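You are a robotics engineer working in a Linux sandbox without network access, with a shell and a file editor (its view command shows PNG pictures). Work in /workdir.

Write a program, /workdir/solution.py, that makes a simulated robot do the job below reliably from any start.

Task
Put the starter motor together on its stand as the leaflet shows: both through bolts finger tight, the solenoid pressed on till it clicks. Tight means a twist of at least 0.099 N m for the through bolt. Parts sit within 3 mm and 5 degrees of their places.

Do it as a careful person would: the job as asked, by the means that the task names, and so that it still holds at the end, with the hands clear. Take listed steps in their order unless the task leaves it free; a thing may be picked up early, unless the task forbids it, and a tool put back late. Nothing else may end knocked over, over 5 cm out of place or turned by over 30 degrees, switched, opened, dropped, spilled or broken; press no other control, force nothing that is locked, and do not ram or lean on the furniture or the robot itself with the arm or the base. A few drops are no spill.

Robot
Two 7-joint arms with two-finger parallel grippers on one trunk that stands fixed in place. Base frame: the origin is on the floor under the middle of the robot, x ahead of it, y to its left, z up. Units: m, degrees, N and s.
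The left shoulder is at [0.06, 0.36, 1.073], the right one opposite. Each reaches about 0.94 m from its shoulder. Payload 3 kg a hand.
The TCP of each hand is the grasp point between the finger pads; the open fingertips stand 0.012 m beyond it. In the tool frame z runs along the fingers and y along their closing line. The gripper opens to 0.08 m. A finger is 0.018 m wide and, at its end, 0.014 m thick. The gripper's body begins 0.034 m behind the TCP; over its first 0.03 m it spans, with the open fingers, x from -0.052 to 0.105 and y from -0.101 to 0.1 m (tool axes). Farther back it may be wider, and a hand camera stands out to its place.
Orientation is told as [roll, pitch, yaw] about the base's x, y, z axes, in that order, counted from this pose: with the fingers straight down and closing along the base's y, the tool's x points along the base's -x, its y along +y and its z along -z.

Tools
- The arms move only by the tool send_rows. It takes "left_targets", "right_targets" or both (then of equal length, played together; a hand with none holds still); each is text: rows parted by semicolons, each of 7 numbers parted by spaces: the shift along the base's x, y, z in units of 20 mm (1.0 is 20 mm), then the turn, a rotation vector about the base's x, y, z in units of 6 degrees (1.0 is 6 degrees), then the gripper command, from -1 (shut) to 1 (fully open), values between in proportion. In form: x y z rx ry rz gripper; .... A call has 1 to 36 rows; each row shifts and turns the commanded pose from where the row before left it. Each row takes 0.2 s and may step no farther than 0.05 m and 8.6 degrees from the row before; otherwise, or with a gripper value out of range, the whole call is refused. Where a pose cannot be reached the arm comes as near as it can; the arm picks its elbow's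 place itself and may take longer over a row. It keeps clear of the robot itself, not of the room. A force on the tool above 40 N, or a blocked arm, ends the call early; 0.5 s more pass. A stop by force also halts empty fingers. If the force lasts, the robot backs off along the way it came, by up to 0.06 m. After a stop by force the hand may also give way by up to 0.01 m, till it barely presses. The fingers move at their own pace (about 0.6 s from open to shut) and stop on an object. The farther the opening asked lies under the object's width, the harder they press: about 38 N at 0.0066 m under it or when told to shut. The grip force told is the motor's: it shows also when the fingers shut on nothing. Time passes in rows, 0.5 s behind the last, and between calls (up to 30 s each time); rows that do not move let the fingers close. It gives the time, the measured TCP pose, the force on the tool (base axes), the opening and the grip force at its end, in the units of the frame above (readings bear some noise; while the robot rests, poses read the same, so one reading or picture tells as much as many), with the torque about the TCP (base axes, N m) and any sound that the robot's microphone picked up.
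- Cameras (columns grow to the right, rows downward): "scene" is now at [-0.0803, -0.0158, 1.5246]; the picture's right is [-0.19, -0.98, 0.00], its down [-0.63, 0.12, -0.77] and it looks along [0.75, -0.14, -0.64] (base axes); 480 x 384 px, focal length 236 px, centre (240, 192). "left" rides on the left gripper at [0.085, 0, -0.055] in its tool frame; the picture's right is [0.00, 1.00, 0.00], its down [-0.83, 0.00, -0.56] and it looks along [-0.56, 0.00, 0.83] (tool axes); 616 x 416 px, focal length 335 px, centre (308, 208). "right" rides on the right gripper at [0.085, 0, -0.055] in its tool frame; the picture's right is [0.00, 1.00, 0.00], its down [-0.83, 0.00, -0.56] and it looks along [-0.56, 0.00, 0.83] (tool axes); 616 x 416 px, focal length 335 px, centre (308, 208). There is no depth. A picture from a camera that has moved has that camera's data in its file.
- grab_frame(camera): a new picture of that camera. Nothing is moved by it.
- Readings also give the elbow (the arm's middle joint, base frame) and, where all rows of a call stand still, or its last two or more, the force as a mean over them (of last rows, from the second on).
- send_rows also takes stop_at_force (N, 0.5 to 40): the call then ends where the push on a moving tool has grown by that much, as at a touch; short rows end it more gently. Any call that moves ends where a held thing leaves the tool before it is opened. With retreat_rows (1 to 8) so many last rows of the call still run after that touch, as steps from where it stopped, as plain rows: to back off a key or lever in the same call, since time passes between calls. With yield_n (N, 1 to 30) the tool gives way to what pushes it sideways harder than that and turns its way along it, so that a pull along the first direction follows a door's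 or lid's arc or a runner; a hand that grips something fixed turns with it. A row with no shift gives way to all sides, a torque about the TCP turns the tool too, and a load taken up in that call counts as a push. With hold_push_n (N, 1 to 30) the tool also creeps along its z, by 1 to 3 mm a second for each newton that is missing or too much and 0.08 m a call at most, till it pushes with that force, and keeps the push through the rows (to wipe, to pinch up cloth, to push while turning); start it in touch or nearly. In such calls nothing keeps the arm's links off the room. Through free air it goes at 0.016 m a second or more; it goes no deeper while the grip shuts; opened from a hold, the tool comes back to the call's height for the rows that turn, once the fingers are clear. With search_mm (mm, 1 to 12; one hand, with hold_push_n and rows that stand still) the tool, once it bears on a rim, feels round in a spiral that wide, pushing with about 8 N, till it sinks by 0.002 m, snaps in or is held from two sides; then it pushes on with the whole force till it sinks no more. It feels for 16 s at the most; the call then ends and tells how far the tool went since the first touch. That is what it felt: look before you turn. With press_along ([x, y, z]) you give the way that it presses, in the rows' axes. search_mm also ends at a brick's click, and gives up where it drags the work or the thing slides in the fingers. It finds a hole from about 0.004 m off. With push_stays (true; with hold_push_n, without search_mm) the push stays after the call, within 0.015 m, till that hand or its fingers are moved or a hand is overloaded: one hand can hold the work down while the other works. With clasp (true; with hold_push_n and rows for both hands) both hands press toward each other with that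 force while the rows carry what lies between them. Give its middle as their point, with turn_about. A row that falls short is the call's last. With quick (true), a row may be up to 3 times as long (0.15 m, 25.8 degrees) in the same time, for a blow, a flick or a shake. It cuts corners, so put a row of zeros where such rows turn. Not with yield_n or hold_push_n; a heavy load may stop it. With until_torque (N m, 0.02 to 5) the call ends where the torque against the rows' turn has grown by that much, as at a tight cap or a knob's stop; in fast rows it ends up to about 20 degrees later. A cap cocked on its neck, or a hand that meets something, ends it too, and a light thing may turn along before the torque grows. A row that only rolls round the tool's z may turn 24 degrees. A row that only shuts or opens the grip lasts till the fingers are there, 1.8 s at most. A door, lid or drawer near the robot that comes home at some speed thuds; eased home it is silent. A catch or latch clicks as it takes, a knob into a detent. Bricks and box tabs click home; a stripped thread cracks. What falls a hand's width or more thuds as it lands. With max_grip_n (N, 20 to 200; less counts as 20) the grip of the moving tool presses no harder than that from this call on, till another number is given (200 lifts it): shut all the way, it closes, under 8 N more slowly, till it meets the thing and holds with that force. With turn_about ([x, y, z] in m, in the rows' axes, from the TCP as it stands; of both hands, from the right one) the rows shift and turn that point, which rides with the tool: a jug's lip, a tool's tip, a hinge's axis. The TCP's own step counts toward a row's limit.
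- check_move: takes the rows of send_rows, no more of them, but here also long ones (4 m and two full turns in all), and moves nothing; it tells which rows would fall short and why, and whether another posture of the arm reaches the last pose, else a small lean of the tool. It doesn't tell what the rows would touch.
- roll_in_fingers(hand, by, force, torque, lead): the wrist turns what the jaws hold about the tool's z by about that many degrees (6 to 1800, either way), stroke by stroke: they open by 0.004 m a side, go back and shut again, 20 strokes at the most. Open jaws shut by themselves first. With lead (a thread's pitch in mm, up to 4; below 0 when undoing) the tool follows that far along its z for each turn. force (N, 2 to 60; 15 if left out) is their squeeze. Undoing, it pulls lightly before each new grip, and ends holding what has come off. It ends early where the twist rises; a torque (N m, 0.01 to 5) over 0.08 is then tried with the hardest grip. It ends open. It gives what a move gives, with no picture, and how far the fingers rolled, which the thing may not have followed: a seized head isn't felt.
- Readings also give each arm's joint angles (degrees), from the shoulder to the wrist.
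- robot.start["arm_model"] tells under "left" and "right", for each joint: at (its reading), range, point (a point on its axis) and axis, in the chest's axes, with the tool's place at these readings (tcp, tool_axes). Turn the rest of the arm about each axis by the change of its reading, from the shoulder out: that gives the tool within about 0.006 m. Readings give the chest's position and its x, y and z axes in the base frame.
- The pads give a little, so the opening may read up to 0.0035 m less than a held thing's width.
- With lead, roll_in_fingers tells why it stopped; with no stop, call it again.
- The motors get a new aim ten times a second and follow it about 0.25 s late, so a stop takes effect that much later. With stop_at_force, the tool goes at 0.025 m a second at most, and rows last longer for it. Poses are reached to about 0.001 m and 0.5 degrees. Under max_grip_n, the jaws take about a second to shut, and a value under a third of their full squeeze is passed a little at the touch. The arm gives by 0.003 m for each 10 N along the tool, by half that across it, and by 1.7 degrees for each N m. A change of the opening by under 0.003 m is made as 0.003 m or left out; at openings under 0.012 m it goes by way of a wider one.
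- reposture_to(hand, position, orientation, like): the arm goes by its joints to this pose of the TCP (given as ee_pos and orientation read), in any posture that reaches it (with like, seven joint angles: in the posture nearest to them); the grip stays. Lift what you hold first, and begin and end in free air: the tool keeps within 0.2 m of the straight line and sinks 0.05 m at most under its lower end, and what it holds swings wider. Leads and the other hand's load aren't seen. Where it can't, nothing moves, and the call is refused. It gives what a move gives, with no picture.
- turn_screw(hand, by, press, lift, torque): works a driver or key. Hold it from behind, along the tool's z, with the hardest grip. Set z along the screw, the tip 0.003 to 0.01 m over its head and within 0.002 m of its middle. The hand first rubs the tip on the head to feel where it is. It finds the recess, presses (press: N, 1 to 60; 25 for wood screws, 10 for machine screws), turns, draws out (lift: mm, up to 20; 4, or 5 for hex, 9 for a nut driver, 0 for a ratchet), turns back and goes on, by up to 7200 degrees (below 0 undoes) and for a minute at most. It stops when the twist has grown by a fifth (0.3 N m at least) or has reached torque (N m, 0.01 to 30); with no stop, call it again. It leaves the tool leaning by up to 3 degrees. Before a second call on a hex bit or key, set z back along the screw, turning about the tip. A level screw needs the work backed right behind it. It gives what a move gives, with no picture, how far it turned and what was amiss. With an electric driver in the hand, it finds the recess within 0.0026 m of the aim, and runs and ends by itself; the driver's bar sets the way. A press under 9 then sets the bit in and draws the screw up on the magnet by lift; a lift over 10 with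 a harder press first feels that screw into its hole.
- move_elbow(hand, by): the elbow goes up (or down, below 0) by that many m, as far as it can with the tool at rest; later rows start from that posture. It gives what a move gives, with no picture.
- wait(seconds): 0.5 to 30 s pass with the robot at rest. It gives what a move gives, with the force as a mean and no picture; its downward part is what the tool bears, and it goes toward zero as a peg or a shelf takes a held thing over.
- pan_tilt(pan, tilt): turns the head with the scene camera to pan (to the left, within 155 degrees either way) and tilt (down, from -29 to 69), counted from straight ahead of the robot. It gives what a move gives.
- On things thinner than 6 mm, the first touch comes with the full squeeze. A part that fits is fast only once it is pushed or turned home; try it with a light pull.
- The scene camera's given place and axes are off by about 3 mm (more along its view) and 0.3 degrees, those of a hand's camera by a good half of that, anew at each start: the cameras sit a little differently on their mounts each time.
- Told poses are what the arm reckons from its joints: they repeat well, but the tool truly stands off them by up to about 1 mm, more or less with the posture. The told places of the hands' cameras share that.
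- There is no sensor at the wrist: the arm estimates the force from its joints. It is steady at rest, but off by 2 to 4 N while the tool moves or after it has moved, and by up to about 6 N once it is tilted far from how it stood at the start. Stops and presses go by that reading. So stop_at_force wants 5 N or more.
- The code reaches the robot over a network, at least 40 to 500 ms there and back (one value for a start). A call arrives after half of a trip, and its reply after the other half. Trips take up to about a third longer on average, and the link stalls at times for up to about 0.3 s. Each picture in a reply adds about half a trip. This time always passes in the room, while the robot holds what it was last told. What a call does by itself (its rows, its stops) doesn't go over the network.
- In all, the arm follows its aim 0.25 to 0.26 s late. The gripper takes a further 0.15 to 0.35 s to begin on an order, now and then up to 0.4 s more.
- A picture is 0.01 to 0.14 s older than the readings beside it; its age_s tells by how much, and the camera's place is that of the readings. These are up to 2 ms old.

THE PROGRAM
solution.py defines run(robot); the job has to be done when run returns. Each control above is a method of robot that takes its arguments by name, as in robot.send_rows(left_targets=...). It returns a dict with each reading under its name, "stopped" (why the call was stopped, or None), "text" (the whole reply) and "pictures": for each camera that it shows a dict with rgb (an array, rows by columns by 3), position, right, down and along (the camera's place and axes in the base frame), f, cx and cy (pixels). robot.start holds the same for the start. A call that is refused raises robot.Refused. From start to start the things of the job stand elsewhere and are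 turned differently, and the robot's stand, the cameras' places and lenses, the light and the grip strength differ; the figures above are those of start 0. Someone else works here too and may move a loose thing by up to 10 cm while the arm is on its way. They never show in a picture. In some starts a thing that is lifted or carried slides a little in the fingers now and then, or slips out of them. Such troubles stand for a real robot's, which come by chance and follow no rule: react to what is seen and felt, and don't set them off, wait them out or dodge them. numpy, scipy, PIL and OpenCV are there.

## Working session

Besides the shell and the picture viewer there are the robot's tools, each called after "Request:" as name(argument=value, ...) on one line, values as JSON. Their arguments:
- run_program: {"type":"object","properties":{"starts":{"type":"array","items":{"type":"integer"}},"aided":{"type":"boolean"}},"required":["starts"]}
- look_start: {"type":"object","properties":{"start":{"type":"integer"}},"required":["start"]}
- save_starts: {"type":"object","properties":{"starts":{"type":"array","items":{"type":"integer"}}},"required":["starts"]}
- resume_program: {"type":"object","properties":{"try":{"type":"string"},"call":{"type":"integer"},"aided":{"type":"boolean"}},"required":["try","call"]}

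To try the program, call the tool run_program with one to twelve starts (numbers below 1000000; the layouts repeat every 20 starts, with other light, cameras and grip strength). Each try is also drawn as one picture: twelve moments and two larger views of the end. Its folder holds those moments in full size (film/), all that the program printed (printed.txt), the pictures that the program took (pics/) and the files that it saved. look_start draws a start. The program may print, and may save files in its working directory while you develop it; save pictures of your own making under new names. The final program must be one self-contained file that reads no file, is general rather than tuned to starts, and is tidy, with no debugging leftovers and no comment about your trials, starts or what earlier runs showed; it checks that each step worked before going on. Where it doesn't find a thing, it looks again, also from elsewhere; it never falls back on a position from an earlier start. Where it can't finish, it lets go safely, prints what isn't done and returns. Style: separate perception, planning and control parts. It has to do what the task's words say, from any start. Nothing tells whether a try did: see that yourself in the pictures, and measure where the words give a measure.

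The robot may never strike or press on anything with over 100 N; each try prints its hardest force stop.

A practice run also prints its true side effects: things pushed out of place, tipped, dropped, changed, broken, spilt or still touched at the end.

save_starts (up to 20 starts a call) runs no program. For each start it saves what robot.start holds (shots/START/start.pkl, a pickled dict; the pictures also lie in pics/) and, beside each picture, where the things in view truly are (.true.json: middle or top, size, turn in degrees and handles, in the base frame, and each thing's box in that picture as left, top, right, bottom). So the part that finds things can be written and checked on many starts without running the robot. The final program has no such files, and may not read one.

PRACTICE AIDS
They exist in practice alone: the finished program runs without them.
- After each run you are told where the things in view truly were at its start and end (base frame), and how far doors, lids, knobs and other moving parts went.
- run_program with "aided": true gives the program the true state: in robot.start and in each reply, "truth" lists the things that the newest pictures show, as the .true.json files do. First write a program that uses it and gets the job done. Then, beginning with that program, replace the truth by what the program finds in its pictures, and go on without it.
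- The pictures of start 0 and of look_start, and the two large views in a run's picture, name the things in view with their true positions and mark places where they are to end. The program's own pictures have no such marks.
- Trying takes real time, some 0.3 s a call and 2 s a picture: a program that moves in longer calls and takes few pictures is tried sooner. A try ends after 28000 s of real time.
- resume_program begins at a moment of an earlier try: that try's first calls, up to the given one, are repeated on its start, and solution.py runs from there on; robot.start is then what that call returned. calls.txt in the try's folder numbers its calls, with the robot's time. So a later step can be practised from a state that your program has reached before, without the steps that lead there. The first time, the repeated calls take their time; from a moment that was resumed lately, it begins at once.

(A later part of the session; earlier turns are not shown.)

```bash
cd /workdir; cat src/c_perception.py
```

```text
# =============================================================================
# Perception
# =============================================================================

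CAMERA = Pose([0.085, 0.0, -0.055],
              np.array([[0.0, 1.0, 0.0], [-0.8269, 0.0, -0.56236], [-0.56236, 0.0, 0.8269]]).T)

# Straight edges of one finger pad in the tool frame (y counted from the jaw's
# face), each with the sign of the brightness step across it.
PAD_EDGES = MM * np.array([[[9.0, -0.32, 9.09], [9.0, 8.70, 9.29]],
                           [[9.0, 9.12, 7.14], [9.0, 9.18, -4.37]],
                           [[-9.0, 1.51, -5.33], [-9.0, 7.62, -5.50]],
                           [[4.89, 8.87, -5.0], [-7.15, 8.88, -5.0]]])
PAD_EDGE_SIGNS = np.array([-1.0, -1.0, 1.0, -1.0])

# Boxes (low and high corner) that cover one finger, in the same frame.
FINGER_BOXES = MM * np.array([[[-10.0, -0.5, -6.5], [10.0, 15.5, 13.0]],
                              [[-11.0, 7.0, -15.0], [11.0, 23.0, -4.0]],
                              [[-12.0, 12.0, -36.0], [12.0, 29.0, -13.0]]])


def sample(image, pixels, method=cv2.INTER_LINEAR):
    """Values of an image at an array of (column, row) positions."""
    count = pixels.size // 2
    table = np.zeros((count // 256 + 1, 256, 2), np.float32)
    table.reshape(-1, 2)[:count] = pixels.reshape(-1, 2)
    values = cv2.remap(image, table, None, method, borderMode=cv2.BORDER_REPLICATE)
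    return values.reshape((-1,) + image.shape[2:])[:count].reshape(pixels.shape[:-1] + image.shape[2:])


def batches(items, size):
    """The items in lots that fit into memory when each one takes `size` samples."""
    return np.array_split(items, len(items) * size // 100000 + 1)


def peak(profiles, offsets, weights=1.0):
    """Sub-sample position and height of the highest point of each profile."""
    index = (profiles * weights)[..., 1:-1].argmax(-1)[..., None] + 1
    before, top, after = (np.take_along_axis(profiles, index + i, -1)[..., 0] for i in (-1, 0, 1))
    shift = 0.5 * (before - after) / np.minimum(before - 2 * top + after, -1e-6)
    return offsets[index[..., 0]] + np.clip(shift, -1, 1) * (offsets[1] - offsets[0]), top


class View:
    """A picture with the pose of its camera and, for a hand camera, of the hand."""

    def __init__(self, picture, camera, tool=None, opening=None):
        self.rgb = np.asarray(picture["rgb"], np.float32)
        self.focal = picture["f"]
        self.centre = np.array([picture["cx"], picture["cy"]]) - 0.5
        self.size = np.array(self.rgb.shape[1::-1])
        self.camera, self.tool, self.opening = camera, tool, opening
        self.tone = cv2.GaussianBlur(np.sqrt(self.rgb + 20.0), (0, 0), 0.6)
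        self.slope = [cv2.Sobel(self.tone, cv2.CV_32F, dx, 1 - dx, ksize=3) / 8 for dx in (1, 0)]

    @cached_property
    def tint(self):
        """Warmth, hue and brightness of each pixel against the table, which is the bluest large thing in view."""
        levels = np.log(cv2.GaussianBlur(self.rgb, (0, 0), 0.8) + 10.0)
        some = levels[::4, ::4].reshape(-1, 3)
        blueness = some[:, 2] - some[:, 0]
        red, green, blue = np.moveaxis(levels - np.median(some[blueness > np.percentile(blueness, 75)], 0), -1, 0)
        return np.stack([red - blue, (red + blue) / 2 - green, green], -1)

    def likeness(self, colours):
        """How well each pixel matches one of the colours, from 0 to 1."""
        misses = [(((self.tint - np.float32(mean)) / np.float32(spread)) ** 2).sum(-1) for mean, spread in colours]
        return 1 / (1 + (np.min(misses, 0) / 1.8) ** 2)

    def cover(self, placed):
        """A mask of the pixels that the fingers and the placed shapes take up."""
        mask = np.zeros(self.rgb.shape[:2], np.float32)
        solids = [pose.apply(face) for shape, pose in placed for face in shape.circles()]
        if self.tool is not None:
            solids += [self.tool.apply((np.array(list(product(*box.T))) + [0, self.opening / 2, 0]) * [1, side, 1])
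                       for box in FINGER_BOXES for side in (1, -1)]
        for solid in solids:
            if self.camera.local(solid)[:, 2].min() > 0.01:
                cv2.fillConvexPoly(mask, cv2.convexHull(np.rint(self.project(solid)).astype(np.int32)), 1.0)
        mask = cv2.dilate(mask, np.ones((3, 3)))
        mask[[0, -1]] = mask[:, [0, -1]] = 1.0
        return mask

    def project(self, points):
        local = self.camera.local(points)
        return local[..., :2] / np.maximum(local[..., 2:], 1e-3) * self.focal + self.centre

    def rays(self, pixels):
        plane = (np.asarray(pixels, float) - self.centre) / self.focal
        return unit(np.concatenate([plane, np.ones_like(plane[..., :1])], -1) @ self.camera.R.T)

    def at_height(self, pixels, z):
        rays = self.rays(pixels)
        return self.camera.p + rays * (z - self.camera.p[2]) / np.minimum(rays[..., 2:], -1e-3)

    def normals(self, points, tangents):
        """Picture positions of edge points and the unit normals of the edges there."""
        pixels = self.project(points)
        along = unit(self.project(points + 1e-4 * tangents) - pixels)
        return pixels, np.stack([-along[..., 1], along[..., 0]], -1)

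    def shows(self, points, margin=3.0):
        """Which points lie inside the picture and are not behind a finger."""
        pixels = self.project(points)
        seen = ((pixels > margin) & (pixels < self.size - 1 - margin)).all(-1)
        if self.tool is None:
            return seen
        for side in (1.0, -1.0):
            mirror, jaw = np.array([1.0, side, 1.0]), np.array([0.0, self.opening / 2, 0.0])
            eye = self.tool.local(self.camera.p) * mirror - jaw
            sight = self.tool.local(points) * mirror - jaw - eye
            sight = np.where(np.abs(sight) < 1e-9, 1e-9, sight)
            for low, high in FINGER_BOXES:
                a, b = (low - eye) / sight, (high - eye) / sight
                enter, leave = np.minimum(a, b).max(-1), np.maximum(a, b).min(-1)
                seen &= (enter > leave) | (enter > 1.0)
        return seen


def calibrate_mount(picture, opening):
    """Where a hand camera really sits on its hand, from the open pads in its picture.

    Returns the shift (m, tool frame), the roll (degrees) and the remaining misfit (px).
    """
    grey = cv2.GaussianBlur(np.asarray(picture["rgb"], np.float32).mean(-1), (0, 0), 0.6)
    share = np.linspace(0, 1, 14)[:, None]
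    points = PAD_EDGES[:, None, 0] * (1 - share) + PAD_EDGES[:, None, 1] * share + [0, opening / 2, 0]
    tangents = np.broadcast_to((PAD_EDGES[:, 1] - PAD_EDGES[:, 0])[:, None], points.shape)
    points, tangents = (np.stack([a, a * [1, -1, 1]]) for a in (points, unit(tangents)))
    signs = np.outer([1.0, -1.0], PAD_EDGE_SIGNS)[..., None]
    view = View(picture, CAMERA)

    def outline(mount):
        view.camera = mounted_camera(mount[:3] * MM, mount[3])
        return view.normals(points, tangents)

    mount = np.zeros(4)
    for span in (14.0, 6.0, 2.5, 2.0):
        pixels, normals = outline(mount)
        offsets = np.arange(-span - 0.5, span + 0.51, 0.25)
        across = sample(grey, pixels[..., None, :] + normals[..., None, :] * offsets[:, None],
                        cv2.INTER_CUBIC).mean(2)
        gaps, contrast = peak((across[..., 4:] - across[..., :-4]) * signs, offsets[2:-2])
        jacobian = np.stack([((outline(mount + 0.01 * step)[0] - pixels) * normals).sum(-1).mean(2).ravel() / 0.01
                             for step in np.eye(4)], -1)
        trust = np.clip(contrast.ravel() / 15, 0.02, 1.0) ** 2
        weights = trust
        for _ in range(5):
            change = np.linalg.solve(jacobian.T @ (jacobian * weights[:, None]) + np.diag([0.01, 0.01, 0.01, 0.1]),
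                                     jacobian.T @ (weights * gaps.ravel()))
            misfit = gaps.ravel() - jacobian @ change
            weights = trust / (1 + (4 * misfit / span) ** 2)
        mount += change
    return mount[:3] * MM, mount[3], float(np.sqrt(np.mean(misfit ** 2)))


def mounted_camera(shift, roll):
    return Pose(CAMERA.p + shift, CAMERA.R @ about_z(roll))


@dataclass
class Fit:
    """A measured pose, with the share of the shape's edges that were found where it puts them."""
    pose: Pose
    support: float
    points: int
    spread: np.ndarray


def visible_edges(shape, pose, view, others=(), spacing=2.5):
    """Edge points and tangents (base frame) of a placed shape that the view can see."""
    eye = pose.local(view.camera.p)
    points, tangents = shape.edges(eye, spacing * np.linalg.norm(eye - shape.middle) / view.focal)
    points, tangents = pose.apply(points), tangents @ pose.R.T
    keep = view.shows(points)
    for blocker, place in ((shape, pose), *others):
        keep[keep] = ~blocker.hides(place.local(points[keep]), place.local(view.camera.p))
    return points[keep], tangents[keep]


def edge_strength(view, pixels, normals):
    """How clearly an edge with the given normal runs through each pixel, from 0 to 1."""
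    dx, dy = (sample(slope, pixels) for slope in view.slope)
    nx, ny = normals[..., :1], normals[..., 1:]
    across = ((dx * nx + dy * ny) ** 2).sum(-1)
    along = ((dy * nx - dx * ny) ** 2).sum(-1)
    return np.sqrt(across / (across + 12 * along + 0.15))


def slide_shape(shape, pose, views, shifts, others=()):
    """Mean edge strength of the shape after each of the given shifts."""
    total, count = np.zeros(len(shifts)), 0
    for view in views:
        points, tangents = visible_edges(shape, pose, view, others, spacing=4.0)
        if len(points):
            normals = view.normals(points, tangents)[1]
            total += np.concatenate([edge_strength(view, view.project(points + some[:, None]), normals).sum(1)
                                     for some in batches(shifts, len(points))])
            count += len(points)
    return total / max(count, 1)


def grid(*axes):
    """All sums of multiples of the axes; each is given as (direction, reach, step)."""
    shifts = np.zeros((1, 3))
    for direction, reach, step in axes:
        count = int(np.ceil(reach / step))
        line = np.arange(-count, count + 1)[:, None] * step * np.asarray(direction)
        shifts = (shifts[:, None] + line).reshape(-1, 3)
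    return shifts


def refine(shape, pose, views, slack, others=(), axes=np.eye(3), prior=None, pivot=None,
           spans=(3.0, 2.0, 1.5, 1.5)):
    """Fits a shape's edges to the pictures.

    `slack` tells how far the pose may plausibly lie from `prior`: three shifts
    (mm) and three turns (degrees, about `pivot`), along the columns of `axes`.
    """
    prior = prior or pose
    pivot = shape.middle if pivot is None else pivot
    stiffness = np.diag(1 / np.maximum(slack, 1e-3) ** 2)
    for span in spans:
        centre = pose.apply(pivot)
        rows, gaps, strengths = [], [], []
        for view in views:
            points, tangents = visible_edges(shape, pose, view, others)
            if not len(points):
                continue
            pixels, normals = view.normals(points, tangents)
            offsets = np.arange(-span - 1.0, span + 1.01, 0.5)
            line = pixels[:, None] + normals[:, None] * offsets[:, None]
            tone = sum(sample(view.tone, line + side * normals[:, None, ::-1] * [-1, 1], cv2.INTER_CUBIC)
                       for side in (-1.0, 0.0, 1.0)) / 3
            step = np.linalg.norm(tone[:, 2:] - tone[:, :-2], axis=-1)
            crest = np.pad((step[:, 1:-1] >= step[:, :-2]) & (step[:, 1:-1] >= step[:, 2:]), ((0, 0), (1, 1)))
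            gap, height = peak(step, offsets[1:-1], crest * np.exp(-(offsets[1:-1] / span) ** 2))
            motions = [MM * axis + 0 * points for axis in axes.T]
            motions += [np.radians(1.0) * np.cross(axis, points - centre) for axis in axes.T]
            rows.append(np.stack([((view.project(points + 0.01 * motion) - pixels) * normals).sum(-1) / 0.01
                                  for motion in motions], -1))
            gaps.append(gap)
            strengths.append(crest.any(1) * height ** 2 / (height ** 2 + 0.15))
        if not rows:
            return Fit(pose, 0.0, 0, np.asarray(slack, float))
        jacobian, gap, strength = (np.concatenate(a) for a in (rows, gaps, strengths))
        strayed = np.concatenate([(centre - prior.apply(pivot)) / MM @ axes,
                                  rotation_vector(pose.R @ prior.R.T) @ axes])
        misfit = gap
        for scale in np.linspace(span / 2, span / 3.5, 4):
            weights = strength / (1 + (misfit / scale) ** 2) ** 2
            information = jacobian.T @ (jacobian * weights[:, None]) + stiffness
            change = np.linalg.solve(information, jacobian.T @ (weights * gap) - stiffness @ strayed)
            misfit = gap - jacobian @ change
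        turn = rotation(axes @ change[3:])
        pose = Pose(centre + MM * axes @ change[:3] + turn @ (pose.p - centre), turn @ pose.R)
    support = float(np.mean(strength * (np.abs(misfit) < 0.8)))
    return Fit(pose, support, len(gap), np.sqrt(np.diag(np.linalg.inv(information))))


def best_yaw(shape, pose, views, period, others=()):
    """The pose turned about its own axis to where its edges match best."""
    for reach, step in ((period / 2, 5.0), (4.0, 2.0)):
        turned = [Pose(pose.p, pose.R @ about_z(angle)) for angle in np.arange(-reach, reach + 0.1, step)]
        pose = max(turned, key=lambda option: slide_shape(shape, option, views, np.zeros((1, 3)), others)[0])
    return pose


def sight_thread(pose, view):
    """Tips a bolt toward or away from the camera till its bright thread begins where the picture shows it."""
    head = pose.apply(UP * BOLT_HEAD)
    side = unit(np.cross(pose.R[:, 2], head - view.camera.p))
    angles = np.arange(-14.0, 14.0, 0.1)
    heights = BOLT_THREAD + MM * np.array([-2.2, -1.2, 1.2, 2.2, 6.0, 12.0, 20.0, 30.0])
    facing = pose.apply(UP * heights[:, None]) + 2.5 * MM * np.cross(pose.R[:, 2], side) - head
    points = head + np.stack([facing @ rotation(side * angle).T for angle in angles])
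    tones = sum(sample(view.tone, view.project(points + side * offset * MM)) for offset in (-1, 0, 1))[..., :2].mean(-1) / 3
    step = tones[:, :2].mean(1) - tones[:, 2:4].mean(1) - np.abs(np.diff(tones[:, 2:])).sum(1)
    best = np.argmax(step - 0.003 * angles ** 2)
    if step[best] < 0.5:
        return None
    turn = rotation(side * angles[best])
    return Pose(head + turn @ (pose.p - head), turn @ pose.R)


def measure_bolt(pose, view, others=()):
    """Fits a bolt whose head lies about where `pose` puts it."""
    head = UP * BOLT_HEAD
    sight = unit((pose.apply(head) - view.camera.p) * [1, 1, 0])
    axes = np.stack([sight, np.cross(UP, sight), UP], -1)
    swings = [Pose(pose.apply(head), rotation(sight * angle) @ pose.R) @ Pose(-head) for angle in np.arange(-6, 6.1, 0.25)]
    pose = max(swings, key=lambda option: slide_shape(BOLT, option, [view], np.zeros((1, 3)), others)[0])
    fit = refine(BOLT, pose, [view], np.array([1.0, 1.0, 0.6, 2.0, 0.01, 3.0]), others, axes, pivot=head)
    pose = sight_thread(fit.pose, view)
    if pose is None:
        return fit
    return refine(BOLT, pose, [view], np.array([0.3, 0.3, 0.3, 0.3, 0.1, 1.0]), others, axes, pivot=head, spans=(1.5, 1.5))


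def measure_standing(part, pose, views, reach, others=(), slack=(3.0, 3.0, 0.5, 0.0, 0.0, 5.0), any_yaw=False):
    """Fits a part that stands within `reach` of `pose`."""
    step = 1.3 * min(np.linalg.norm(pose.apply(part.shape.middle) - view.camera.p) / view.focal for view in views)
    shifts = grid(([1, 0, 0], reach, step), ([0, 1, 0], reach, step))
    pose = pose.shifted(shifts[slide_shape(part.shape, pose, views, shifts, others).argmax()])
    if part.shape is BOLT:
        return measure_bolt(best_yaw(BOLT, pose, views, BOLT.period, others), views[-1], others)
    if any_yaw and part.shape.period:
        pose = refine(part.shape, pose, views, np.array(slack), others, spans=(3.0, 2.0)).pose
        pose = best_yaw(part.shape, pose, views, part.shape.period, others)
    return refine(part.shape, pose, views, np.array(slack), others)


def measure_held(part, expected, view):
    """Fits a part between the fingers; `expected` is its pose in the tool frame, from which it may have slid."""
    shape, pose = part.shape, view.tool @ expected
    closing = view.tool.R[:, 1]
    axes = np.stack([unit(np.cross(closing, UP)), closing, UP], -1)
    pivot = pose.local(view.tool.p)

    def fitted(start, prior):
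        if shape is BOLT:
            return measure_bolt(start, view)
        return refine(shape, start, [view], np.array([0.6, 0.5, 0.6, 0.5, 1.0, 2.0]), axes=axes, prior=prior,
                      pivot=pivot, spans=(4.0, 3.0, 2.0, 1.5, 1.5))

    shifts = grid((axes[:, 0], 2 * MM, 0.5 * MM), (UP, 2 * MM, 0.25 * MM))
    fit = fitted(pose.shifted(shifts[slide_shape(shape, pose, [view], shifts).argmax()]), pose)
    shifts = grid((axes[:, 0], 6 * MM, 0.6 * MM), (UP, 7 * MM, 0.4 * MM)) - 3 * MM * UP
    starts = []
    for angle in np.arange(-15.0, 15.1, 3.0):
        swung = Pose(view.tool.p, rotation(closing * angle) @ pose.R) @ Pose(-pivot)
        strengths = slide_shape(shape, swung, [view], shifts)
        starts.append((strengths.max(), swung.shifted(shifts[strengths.argmax()])))
    slid = max((fitted(start, start) for _, start in sorted(starts, key=lambda entry: -entry[0])[:3]),
               key=lambda option: option.support)
    dev_note("   slid?", round(fit.support, 2), round(slid.support, 2), dev_mm(slid.pose.apply(pivot) - fit.pose.apply(pivot)), rotation_vector(slid.pose.R @ fit.pose.R.T).round(1))  #DEV
    return slid if slid.support > fit.support + 0.06 else fit


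def measure_seated(shape, seat, heights, view, others):
    """Fits a part that sits on the axis of `seat`, between the two heights over it."""
    shifts = grid(([1, 0, 0], MM, 0.5 * MM), ([0, 1, 0], MM, 0.5 * MM), (UP, np.ptp(heights) / 2, 0.4 * MM))
    shifts += UP * np.mean(heights)
    strengths = slide_shape(shape, seat, [view], shifts, others) - 30 * np.hypot(shifts[:, 0], shifts[:, 1])
    return refine(shape, seat.shifted(shifts[strengths.argmax()]), [view], np.array([0.7, 0.7, 1.5, 0.7, 0.7, 3.0]), others)


def measure_head(seat, view, others):
    """Fits the head of a bolt that hangs in its ear; `seat` is the bolt's pose when tight."""
    options = [measure_seated(BOLT_HEAD_ONLY, upright(seat.p, yaw), (-3 * MM, 12 * MM), view, others) for yaw in (0, 15, 30, 45)]
    return max(options, key=lambda option: option.support)


class Colouring:
    """Where some views show certain colours; what the fingers and the placed shapes take up does not count."""

    def __init__(self, views, colours, placed=(), ground=(TABLE_BLUE,)):
        self.maps = []
        for view in views:
            free = 1.0 - view.cover(placed)
            own, other = view.likeness(colours), view.likeness(ground)
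            self.maps.append((view, np.stack([own * free, other * free, free], -1)))

    def blobs(self, spots, places, reach=None):
        """For each place: how well the colours show on the spots, and the ground on a ring round them."""
        middle = spots.mean(0)
        reach = reach or np.linalg.norm(spots - middle, axis=1).max() + 5 * MM
        total, weight = np.full(len(places), 0.3 * np.log(0.1)), np.full(len(places), 0.3)
        for view, layers in self.maps:
            centres = view.project(places + middle)
            for shown in batches(np.flatnonzero(((centres > 0) & (centres < view.size)).all(1)), len(spots) + 8):
                own, _, seen = sample(layers, view.project(places[shown, None] + spots)).mean(1).T
                sizes = view.focal * reach / np.linalg.norm(places[shown] + middle - view.camera.p, axis=1)
                ring = centres[shown, None] + sizes[:, None, None] * circle(1.0, 0.0, 8)[:, :2]
                _, ground, free = sample(layers, ring).mean(1).T
                total[shown] += seen ** 2 * np.log(own / (seen + 0.01) * (0.5 + 0.5 * (ground + 0.1) / (free + 0.2)) + 0.03)
                weight[shown] += seen ** 2
        return np.exp(total / weight)

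    def contrast(self, shape, middles, turns):
        """For poses given by the shape's middle and axes: how well it stands out from the ground there."""
        spots = middles[:, None] + (shape.spots(24) - shape.middle) @ np.swapaxes(turns, 1, 2)
        axes, total, weight = turns[:, :, 2], np.zeros(len(turns)), 0.4
        for view, layers in self.maps:
            sight = unit(view.camera.p - middles)
            side = unit(np.cross(axes, sight))
            angles = np.degrees(np.arccos(np.clip((sight * axes).sum(1), -1.0, 1.0)))
            frames = np.stack([np.cross(side, axes), side, axes], 1)
            outline = shape.outlines[np.rint(angles / 5).astype(int)].reshape(len(middles), -1, 3) @ frames
            values = sample(layers, view.project(np.concatenate([spots, middles[:, None] + outline], 1)))
            own, ground, seen = np.moveaxis(values, -1, 0)
            body, (inside, outside) = (own + seen) / 2 - 1.5 * ground, np.split(ground[:, 24:], 2, 1)
            total += body[:, :24].mean(1) + 2 * ((seen[:, 24:64] - inside) * outside).mean(1)
            weight += seen.mean(1)
        return total / weight / 3


def best_places(scores, places, count, apart):
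    """The best few of the places, each some way from the better ones, with their scores."""
    scores, least = scores.copy(), 0.5 * scores.max()
    for _ in range(count):
        best = scores.argmax()
        if scores[best] <= least:
            return
        yield places[best], scores[best]
        scores[np.linalg.norm(places - places[best], axis=1) < apart] = 0.0


def clearest(views, shape, pose, others, count):
    """The views that show most of the placed shape."""
    amounts = [len(visible_edges(shape, pose, view, others, spacing=5.0)[0]) for view in views]
    return [views[i] for i in np.argsort(amounts)[::-1][:count] if amounts[i] > 0.3 * max(amounts)]


def find_housing(space, views):
    """Looks for the nose housing on its red stand at all the places given; gives its fit, or None."""
    body = np.concatenate([circle(26 * MM, 0.0, 6), circle(12 * MM, -10 * MM, 3)])
    plate = np.concatenate([circle(50 * MM, -40 * MM, 8), circle(66 * MM, -76 * MM, 8)])
    scores = Colouring(views, [ALUMINIUM], ground=[STAND_RED]).blobs(body, space) * Colouring(views, [STAND_RED]).blobs(plate, space)
    fits = []
    for place, _ in best_places(scores, space, 3, 0.04):
        seeing = clearest(views, HOUSING_BORE, Pose(place), (), 3)
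        shifts = grid(([1, 0, 0], 0.03, 0.002), ([0, 1, 0], 0.03, 0.002), (UP, 0.036, 0.003))
        for shift, _ in best_places(slide_shape(HOUSING_BORE, Pose(place), seeing, shifts), shifts, 3, 0.008):
            pose = best_yaw(HOUSING, Pose(place + shift), seeing, HOUSING.period)
            fits.append(refine(HOUSING, pose, seeing[:1], np.array([4.0, 4.0, 6.0, 0.0, 0.0, 5.0]), spans=(4.0, 3.0, 2.0, 1.5, 1.5)))
    return max((fit for fit in fits if fit.support > 0.5), key=lambda fit: fit.support, default=None)


def find_standing(part, area, views, placed):
    """Looks for an upright part all over an area of the table; gives its fit, or None."""
    shape = part.shape
    stance = Pose(UP * RACK_FLOOR * bool(part.rack))
    spots = shape.spots(400)
    spots = spots[spots[:, 2] >= (BOLT_HEAD - 5 * MM if shape is BOLT else part.rack)]
    colouring = Colouring(views, COLOURS[shape], placed, [TABLE_BLUE] + [BROWN] * bool(part.rack))
    scores = colouring.blobs(stance.apply(spots[::max(1, len(spots) // 24)]), area)
    found = []
    for place, score in best_places(scores, area, 10, max(0.02, shape.radius)):
        pose = stance.shifted(place)
        near = [(other, at) for other, at in placed if flat_distance(at.p, place) < 0.16]
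        near += [(rack_shape(part.rack), pose)] * bool(part.rack)
        fits = [measure_standing(part, pose, [view], 7 * MM, near, any_yaw=True) for view in clearest(views, shape, pose, near, 2)]
        if fits:
            fit = max(fits, key=lambda option: option.support)
            found.append((np.mean([option.support for option in fits]) * score ** 0.5, fit))
            dev_cand(part, fit, score, found[-1][0])  #DEV
    merit, fit = max(found, key=lambda entry: entry[0], default=(0.0, None))
    return fit if merit > 0.28 else None


def likely_poses(shape, place, colouring, table, count=30, trials=80):
    """Poses near a place in which the shape stands out best, found by swarms of random trials; best first."""
    random = np.random.default_rng(0)
    spots = shape.spots(100) - shape.middle
    size = np.linalg.norm(spots, axis=1).max()
    tilts = np.resize([0, 90, 90, 180, 90, 45, 90, 90, 135, 90], count)
    turns = np.array([about_z(137.5 * i) @ rotation([0.0, tilt, 0.0]) for i, tilt in enumerate(tilts)])
    middles = place + turns[:, :, 2] * np.resize([-0.4, 0.0, 0.4], count)[:, None] * shape.height
    for spread in np.geomspace(0.8, 0.02, 14):
        turn, shift = random.normal(size=(2, count * trials, 3)) * random.random((2, count * trials, 3)) ** 2 * spread
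        turn[::trials] = shift[::trials] = 0.0
        before = turns.repeat(trials, 0)
        turns = Rotation.from_rotvec(2 * turn).as_matrix() @ before
        pivots = random.uniform(-0.5, 0.5, (count * trials, 1)) * shape.height
        middles = middles.repeat(trials, 0) + size * shift + pivots * (before - turns)[:, :, 2]
        resting = table + 1.5 * MM - (turns[:, 2] @ spots.T).min(1)
        middles[:, 2] = np.maximum(middles[:, 2], resting)
        scores = (colouring.contrast(shape, middles, turns) - np.minimum(5 * (middles[:, 2] - resting), 0.04)
                  - 20 * np.maximum(np.linalg.norm(middles - place, axis=1) - size, 0.0))
        best = np.arange(count) * trials + scores.reshape(count, trials).argmax(1)
        middles, turns, scores = middles[best], turns[best], scores[best]
    kept = []
    for i in np.argsort(-scores):
        if all(abs(turns[i, :, 2] @ turns[j, :, 2]) < 0.98 or np.linalg.norm(middles[i] - middles[j]) > 0.2 * size for j in kept):
            kept.append(i)
    return [Pose(middles[i], turns[i]) @ Pose(-shape.middle) for i in kept]


def flipped(shape, pose):
    """The pose with the shape's ends exchanged."""
    return pose @ Pose(2 * shape.middle, rotation([180.0, 0.0, 0.0]))


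def measure_loose(shape, pose, views, others=(), reach=5 * MM):
    """Fits a part that may lie any way up, from a rough pose."""
    step = 1.5 * min(np.linalg.norm(pose.apply(shape.middle) - view.camera.p) / view.focal for view in views)
    shifts = grid((pose.R[:, 0], reach / 2, step), (pose.R[:, 1], reach / 2, step), (pose.R[:, 2], reach, step))
    pose = pose.shifted(shifts[slide_shape(shape, pose, views, shifts, others).argmax()])
    slack = np.array([3.0, 3.0, 3.0, 8.0, 8.0, 8.0])
    pose = refine(shape, pose, views, slack, others, spans=(6.0, 4.0, 3.0, 2.0)).pose
    if shape.period:
        pose = best_yaw(shape, pose, views, shape.period, others)
    return refine(shape, pose, views, slack, others)


def find_fallen(shape, space, views, placed, table, count):
    """Looks for a part in any attitude at so many of the places; gives its fits with their merits, best first."""
    def colouring(some):
        return Colouring(some, COLOURS[shape], placed, [TABLE_BLUE, STAND_RED])

    core = min(shape.radius, shape.height / 2, 0.02) / 2 * np.concatenate([np.eye(3), -np.eye(3)])
    scores = colouring(views).blobs(core, space, max(shape.radius, min(shape.height / 2, 0.04)) + 0.008)
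    found = []
    for place, _ in best_places(scores, space, count, 0.03):
        near = [(other, at) for other, at in placed if flat_distance(at.p, place) < 0.16]
        colours = colouring([view for view in views if view.shows(place[None])[0]])
        poses = likely_poses(shape, place, colours, table)[:5]
        seeing = clearest(views, shape, poses[0], near, 3)
        if not seeing:
            continue
        fits = [measure_loose(shape, pose, seeing, near) for pose in poses + [flipped(shape, pose) for pose in poses]]
        most = max(fit.points for fit in fits) + 1
        for fit in fits:
            contrast = colours.contrast(shape, fit.pose.apply(shape.middle)[None], fit.pose.R[None])[0]
            found.append((((fit.support - 0.3) * np.sqrt(fit.points / most) + 0.5) * max(contrast, 0.0), fit))
    return sorted(found, key=lambda entry: -entry[0])
```

```bash
cd /workdir; cat src/d_planning.py src/e_control.py
```

```text
# =============================================================================
# Planning
# =============================================================================

ARM_REACH = 0.712
WRIST_BACK, WRIST_OFFSET = 0.207, 0.088
JAW_MARGIN = 0.014
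HOVER = 0.05
LOOKOUT_HEIGHT = 0.24
ELBOW_ROOM = 0.003
HEADINGS = np.arange(-180.0, 180.0, 7.5)
LEANS = (0.0, 6.0, 12.0, 17.0, 22.0, 26.0, 30.0, 34.0, 38.0)
BACKWARD_LEANS = (-10.0, -20.0, -30.0)

# Palm, camera, its bracket and wrist as boxes in the tool frame.
BODY_BOXES = MM * np.array([[[-52, -103, -64], [24, 103, -34]], [[-52, -103, -105], [31, 103, -60]],
                            [[72, -17, -80], [105, 17, -47]], [[24, -17, -85], [72, 17, -55]],
                            [[-50, -50, -210], [50, 50, -105]]])

# The stand's two plates and the housing's lugs in the housing's frame: middle, half sizes and top.
STAND_PLATES = MM * np.array([[0, 0, 69, 96, -76], [0, -16, 57, 80, -40], [0, 27, 60, 11, -28]])
TABLE_UNDER_HOUSING = 0.087


def box_surface(low, high, spacing):
    axes = [np.linspace(a, b, max(2, int(np.ceil((b - a) / spacing)) + 1)) for a, b in zip(low, high)]
    points = np.stack(np.meshgrid(*axes), -1).reshape(-1, 3)
    return points[(np.isclose(points, low) | np.isclose(points, high)).sum(1) >= 1]


BODY_POINTS = np.concatenate([box_surface(*box, 0.018) for box in BODY_BOXES])
FINGER_POINTS = np.concatenate([box_surface(low + MM, high - MM, 0.009) for low, high in FINGER_BOXES])


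def hand_points(opening):
    finger = FINGER_POINTS + [0.0, opening / 2, 0.0]
    return np.concatenate([BODY_POINTS, finger, finger * [1, -1, 1]])


def stretch(shoulder, tool):
    """The distance from shoulder to wrist that a tool pose needs."""
    arm = tool.local(shoulder) + [0.0, 0.0, WRIST_BACK]
    return float(np.hypot(np.hypot(arm[0], arm[1]) - WRIST_OFFSET, arm[2]))


class Obstacles:
    """Everything on the bench as upright columns with a rounded box for a footprint."""

    def __init__(self):
        self.columns = []

    def add(self, centre, top, radius=0.0, half=(0.0, 0.0), yaw=0.0):
        self.columns.append((centre[0], centre[1], *half, np.radians(yaw), radius, top))

    def add_part(self, shape, pose):
        corners = shape.faces[:, :4]
        slant = np.sin(np.radians(pose.tilt))
        if slant > 0.2:
            for z in np.arange(0.0, shape.height + 0.005, 0.01):
                centre = pose.apply([0.0, 0.0, z])
                self.add(centre, centre[2] + shape.radius, shape.radius)
            return
        for x, y, radius, z in corners:
            same = (corners[:, 0] == x) & (corners[:, 1] == y)
            if (same & (corners[:, 2] >= radius) & (corners[:, 3] >= z)).sum() == 1:
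                centre = pose.apply([x, y, z])
                self.add(centre, centre[2] + radius * slant, radius)

    def gaps(self, points):
        """For each point and column: the distance beside the column and the height over it."""
        x, y, half_x, half_y, yaw, radius, top = np.array(self.columns).T
        dx, dy = points[:, :1] - x, points[:, 1:2] - y
        beside = np.hypot(np.maximum(np.abs(dx * np.cos(yaw) + dy * np.sin(yaw)) - half_x, 0),
                          np.maximum(np.abs(dy * np.cos(yaw) - dx * np.sin(yaw)) - half_y, 0)) - radius
        return beside, points[:, 2:] - top

    def clearances(self, points):
        """How near the points come to each column, up to 3 cm."""
        beside, over = self.gaps(points[points[:, 2] < max(c[-1] for c in self.columns) + 0.03])
        return np.maximum(beside, over).min(0, initial=0.03)

    def lift_needed(self, points, margin):
        beside, over = self.gaps(points)
        return float(np.where(beside < margin, margin - over, 0.0).max(initial=0.0))


def grip_pose(part, place, heading, lean):
    """The tool pose that grips the part when it stands at `place`."""
    tips_under_tcp = 0.012 * np.cos(np.radians(lean)) + 0.009 * abs(np.sin(np.radians(lean)))
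    return Pose(place.apply([0.0, 0.0, part.tips + tips_under_tcp]), tipping(place.R[:, 2]) @ tool_attitude(heading, lean))


def seat_pose(part, housing):
    """Where the part belongs, going by where its base is now."""
    base = part.base.pose
    frame = upright(base.p, base.yaw if np.any(part.seat[:2]) else housing.pose.yaw)
    return upright(base.apply(about_z(frame.yaw - base.yaw) @ part.seat), housing.pose.yaw)


@dataclass
class Transfer:
    """Which hand takes a part, how it stands at the two ends of the way, and the spot if it is only moved aside."""
    part: Part
    hand: "Hand"
    lean: float
    pick_heading: float
    place_heading: float
    cost: float
    spot: Pose = None


def stance_cost(hand, tool, rise, points, obstacles, least_room=0.0):
    """How unfavourable a tool pose is, with the way down to it from `rise` above."""
    reach = max(stretch(hand.shoulder, tool.raised(height)) for height in (0.0, rise))
    swing = abs(wrap(tool_heading(tool) - bearing(tool.p - hand.shoulder)))
    if reach > ARM_REACH or swing > 125:
        return np.inf
    room = obstacles.clearances(tool.apply(points))
    if room.min() < least_room:
        return np.inf
    crowding = 4000 * np.maximum(0.008 - room, 0.0) + 150 * (0.03 - room)
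    return 0.004 * swing ** 2 + 1000 * max(reach - 0.695, 0.0) + crowding.sum()


def tool_heading(tool):
    return bearing([tool.R[1, 1], -tool.R[0, 1]])


def plan_transfer(part, release, rise, hands, obstacles, least_room, leans=LEANS):
    """The best way to bring the part to the pose in which it is let go, or None."""
    points = hand_points(min(part.width + JAW_MARGIN, FULL_OPENING))
    turn = wrap(release.yaw - part.pose.yaw, part.shape.period) if part.keyed else 0.0
    plans = []
    for hand, lean in product(hands, leans):
        picks = np.array([stance_cost(hand, grip_pose(part, part.pose, heading, lean), HOVER, points, obstacles, least_room)
                          for heading in HEADINGS])
        if not np.isfinite(picks.min()):
            continue
        places = np.array([stance_cost(hand, grip_pose(part, release, heading + turn, lean), rise, points, obstacles)
                           for heading in HEADINGS])
        costs = picks[:, None] + places + abs(lean)
        if part.keyed:
            further = np.abs(wrap(HEADINGS[:, None] - HEADINGS))
            costs += np.where(np.abs(wrap(further, part.shape.period)) > 1.0, np.inf, 3 * further)
        pick, place = np.unravel_index(costs.argmin(), costs.shape)
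        if np.isfinite(costs[pick, place]):
            plans.append(Transfer(part, hand, lean, HEADINGS[pick], HEADINGS[place] + turn, costs[pick, place]))
    return min(plans, key=lambda plan: plan.cost, default=None)


def plan_install(part, bench, hands, least_room, without=None):
    release = seat_pose(part, bench.housing).raised(part.short)
    return plan_transfer(part, release, part.entry - part.short + 0.02, hands, bench.obstacles(part, without), least_room)


def plan_aside(part, bench, hands, avoid, without=None):
    """The best way to stand the part on a free spot of the table, away from the place to avoid; or None."""
    obstacles = bench.obstacles(part, without)
    beside, over = obstacles.gaps(bench.clear_table)
    room = np.where(over < -MM, beside, 1.0).min(1) - part.shape.radius
    merits = (np.minimum(room, 0.07) + np.minimum(np.linalg.norm(bench.clear_table - avoid, axis=1) - 0.2, 0.0)
              - 0.1 * np.linalg.norm(bench.clear_table - part.pose.p, axis=1) + 1.0)
    for place, _ in best_places(np.where(room > 0.025, merits, 0.0), bench.clear_table, 3, 0.05):
        spot = upright(place, bench.housing.pose.yaw)
        plan = plan_transfer(part, spot, HOVER, hands, obstacles, ELBOW_ROOM, LEANS + BACKWARD_LEANS)
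        if plan:
            return replace(plan, spot=spot)
    return None


def plan_step(part, bench, hands):
    """The next transfer toward installing the part: its own, or one that makes room for it; or None."""
    twins = [other for other in bench.loose() if other.shape is part.shape]
    plans = [(plan_install(replace(part, pose=twin.pose, rack=twin.rack), bench, hands, ELBOW_ROOM, twin), twin) for twin in twins]
    plan, twin = max(plans, key=lambda entry: entry[0].cost if entry[0] else -1.0)
    if plan:
        part.pose, part.rack, twin.pose, twin.rack = twin.pose, twin.rack, part.pose, part.rack
        return replace(plan, part=part)
    plan = plan_aside(part, bench, hands, bench.housing.pose.p)
    if plan and flat_distance(plan.spot.p, part.pose.p) > 0.02:
        return plan
    neighbours = sorted((other for other in bench.loose() if other is not part and not other.rack),
                        key=lambda other: flat_distance(other.pose.p, part.pose.p))[:3]
    for other in neighbours:
        if plan_install(part, bench, hands, ELBOW_ROOM, other) or plan_aside(part, bench, hands, bench.housing.pose.p, other):
            plan = plan_aside(other, bench, hands, part.pose.p)
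            if plan:
                return plan
    return plan_install(part, bench, hands, 0.0) or plan_aside(neighbours[0], bench, hands, part.pose.p)


def stand_lookouts(wide):
    """Tool poses high over the bench, from which to look for the stand."""
    places = [(0.56, y, 1.13) for y in (0.4, 0.1, -0.2, -0.5)] if wide else [(0.6, y, 1.06) for y in (0.12, -0.1, -0.32)]
    return [Pose(place, tool_attitude(0.0, -10.0)) for place in places]


def bench_lookouts(housing, wide):
    """Tool poses from which to look for parts; the wide ones look from the sides and farther out."""
    if wide:
        stances = [(0.6, 0.42, 0), (0.56, 0.2, 0), (0.74, 0.3, -50), (0.58, -0.05, 0), (0.76, -0.3, 50), (0.56, -0.3, 0),
                   (0.66, -0.45, 0)]
    else:
        stances = [(0.62, 0.22, 0), (0.72, 0.22, 0), (0.72, 0.0, 0), (0.62, 0.0, 0), (0.62, -0.22, 0), (0.72, -0.22, 0)]
    return [lookout(housing, x, housing.p[1] + y, heading) for x, y, heading in stances]


def lookout(housing, x, y, heading=0.0):
    return Pose([x, y, housing.p[2] - TABLE_UNDER_HOUSING + LOOKOUT_HEIGHT], tool_attitude(heading, -15.0))


def between(start, goal, share):
    turn = rotation(share * rotation_vector(goal.R @ start.R.T))
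    return Pose(start.p + share * (goal.p - start.p), turn @ start.R)


def plan_route(start, goal, shoulder, points, obstacles, margin=0.015):
    """Waypoints up, across and down that keep the given points of the hand clear of everything."""
    radial = bearing((start.p + goal.p) / 2 - shoulder)
    first, last = (wrap(tool_heading(pose) - radial) for pose in (start, goal))
    aligned = Pose(goal.p, about_z(first - last) @ goal.R)
    count = int(max(np.linalg.norm(goal.p - start.p) / 0.035, abs(last - first) / 8.0)) + 1
    way = []
    for share in np.linspace(0.0, 1.0, 3 * count + 1):
        pose = between(start, aligned, share)
        way.append(Pose(pose.p, about_z(share * (last - first)) @ pose.R))
    heights = np.array([pose.p[2] + obstacles.lift_needed(pose.apply(points), margin) for pose in way])
    lifted = np.where(heights > [pose.p[2] for pose in way], heights, 0.0)
    heights = np.array([max(heights[i], lifted[max(i - 3, 0):i + 4].max()) for i in range(0, len(way), 3)])
    heights = np.minimum(np.maximum.accumulate(heights), np.maximum.accumulate(heights[::-1])[::-1])
    return [pose.raised(height - pose.p[2]) for pose, height in zip(way[::3], heights)] + [goal]


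# =============================================================================
# Control
# =============================================================================

FULL_OPENING = 0.08
MAX_ROWS = 36


class Setback(Exception):
    """A step went wrong in a way that a fresh attempt may mend."""


class Dropped(Setback):
    """The held part has left the fingers."""


class Link:
    """The robot, its newest readings and the sounds that it has heard."""

    def __init__(self, robot):
        self.robot = robot
        self.readings = robot.start
        self.sounds = []

    def call(self, control, **arguments):
        self.readings = getattr(self.robot, control)(**arguments)
        self.sounds += [line for line in self.readings["text"].splitlines() if line.startswith("heard")]
        return self.readings


class Hand:
    """One arm with its gripper and its camera."""

    def __init__(self, link, side):
        self.link, self.side = link, side
        model = link.readings["arm_model"][side]
        self.shoulder = np.add(model["point"][0], link.readings["chest position"])
        self.aim = self.pose
        self.jaws = self.opening
        self.mounts = []
        self.camera_offsets = []
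        self.told_tool(link.readings["pictures"][side])

    def reading(self, name):
        return self.link.readings[f"{self.side}_{name}"]

    @property
    def pose(self):
        turn = Rotation.from_euler("xyz", self.reading("orientation"), degrees=True).as_matrix()
        return Pose(self.reading("ee_pos"), turn @ TOOL_DOWN)

    @property
    def opening(self):
        return self.reading("grip_width")

    @property
    def force(self):
        return np.array(self.reading("wrist_force"))

    def told_tool(self, picture):
        """The tool's pose at the time of a picture; the arm may have crept since its last reading."""
        axes = Rotation.from_matrix(np.array([picture[k] for k in ("right", "down", "along")]).T).as_matrix()
        tool = Pose(picture["position"], axes) @ CAMERA.inverse()
        self.camera_offsets.append(tool.p - self.pose.p)
        return tool.shifted(-np.median(self.camera_offsets[-15:], axis=0))

    def picture(self):
        return self.link.robot.grab_frame(camera=self.side)["pictures"][self.side]

    def look(self):
        picture = self.picture()
        tool = self.told_tool(picture)
        if self.opening > FULL_OPENING - 0.0005 and sum(misfit < 0.3 for *_, misfit in self.mounts) < 5:
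            shift, roll, misfit = calibrate_mount(picture, self.opening)
            self.mounts.append((*shift, roll, misfit))
        mounts = np.array(self.mounts or [np.zeros(5)])
        mount = np.median(mounts[mounts[:, 4] <= max(0.3, mounts[:, 4].min())], axis=0)
        view = View(picture, tool @ mounted_camera(mount[:3], mount[3]), tool, self.opening)
        dev_view(self, view, picture)  #DEV
        return view

    def rows_to(self, start, goal, step, turn_step):
        shift, turn = goal.p - start.p, rotation_vector(goal.R @ start.R.T)
        count = int(np.ceil(max(np.linalg.norm(shift) / step, np.linalg.norm(turn) / turn_step, 1)))
        return [np.concatenate([shift / 0.02, turn / 6.0]) / count] * count

    def text(self, rows):
        grip = np.clip(2 * self.jaws / FULL_OPENING - 1, -1, 1)
        return "; ".join(" ".join(f"{value:.4f}" for value in (*row, grip)) for row in rows)

    def send(self, rows, **options):
        """Plays the rows; returns why they were stopped, or None."""
        for first in range(0, len(rows), MAX_ROWS):
            batch = rows[first:first + MAX_ROWS]
            start = self.aim
            stopped = self.link.call("send_rows", **{f"{self.side}_targets": self.text(batch)}, **options)["stopped"]
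            for row in batch:
                self.aim = Pose(self.aim.p + 0.02 * row[:3], rotation(6.0 * row[3:]) @ self.aim.R)
            if stopped and "on the row's line" in stopped:
                line = unit(self.aim.p - start.p)
                self.aim = Pose(start.p + line * ((self.pose.p - start.p) @ line), self.aim.R)
            elif stopped:
                self.aim = self.pose
            if stopped and "left the tool" in stopped:
                raise Dropped("it slipped out of the fingers")
            if stopped:
                return stopped
        return None

    def move(self, *goals, step=0.04, turn_step=8.0, settle=0, **options):
        """Moves the tool through the poses on straight lines; returns why it was stopped, or None."""
        rows = []
        for start, goal in zip((self.aim,) + goals, goals):
            rows += self.rows_to(start, goal, step, turn_step)
        return self.send(rows + [np.zeros(6)] * settle, **options)

    def glide(self, *goals, settle=3, **options):
        """A move through free air, after which the aim is trimmed to where the tool has come to rest."""
        stopped = self.move(*goals, settle=settle, **options)
        miss = np.linalg.norm(self.pose.p - self.aim.p)
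        dev_note("glide", self.side, dev_mm(self.pose.p - self.aim.p), rotation_vector(self.pose.R @ self.aim.R.T).round(1), stopped or "")  #DEV
        self.aim = between(self.aim, self.pose, 0.4 if miss < 2.5 * MM else 1.0)
        return stopped

    def feel(self, goal, force):
        """Moves slowly toward the goal; returns whether something was touched on the way."""
        return self.move(goal, step=0.004, stop_at_force=force) is not None

    def set_jaws(self, opening):
        self.jaws = min(opening, FULL_OPENING)
        return self.send([np.zeros(6)])

    def press_down(self, force):
        self.send([np.zeros(6)] * 12, hold_push_n=force, press_along=[0, 0, -1])
        self.aim = self.pose

    def roll(self, angle, torque):
        """Turns what lies between the jaws clockwise; returns whether the torque was reached, and the angle rolled."""
        reply = self.link.call("roll_in_fingers", hand=self.side, by=float(angle), force=15, torque=torque,
                               lead=THREAD_PITCH / MM)
        self.aim, self.jaws = self.pose, self.opening
        dev_note("rolled", angle, reply["stopped"], reply["time_s"], {k: v for k, v in reply.items() if "roll" in k})  #DEV
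        return "rose to the torque" in (reply["stopped"] or ""), reply.get("fingers rolled", angle)
```

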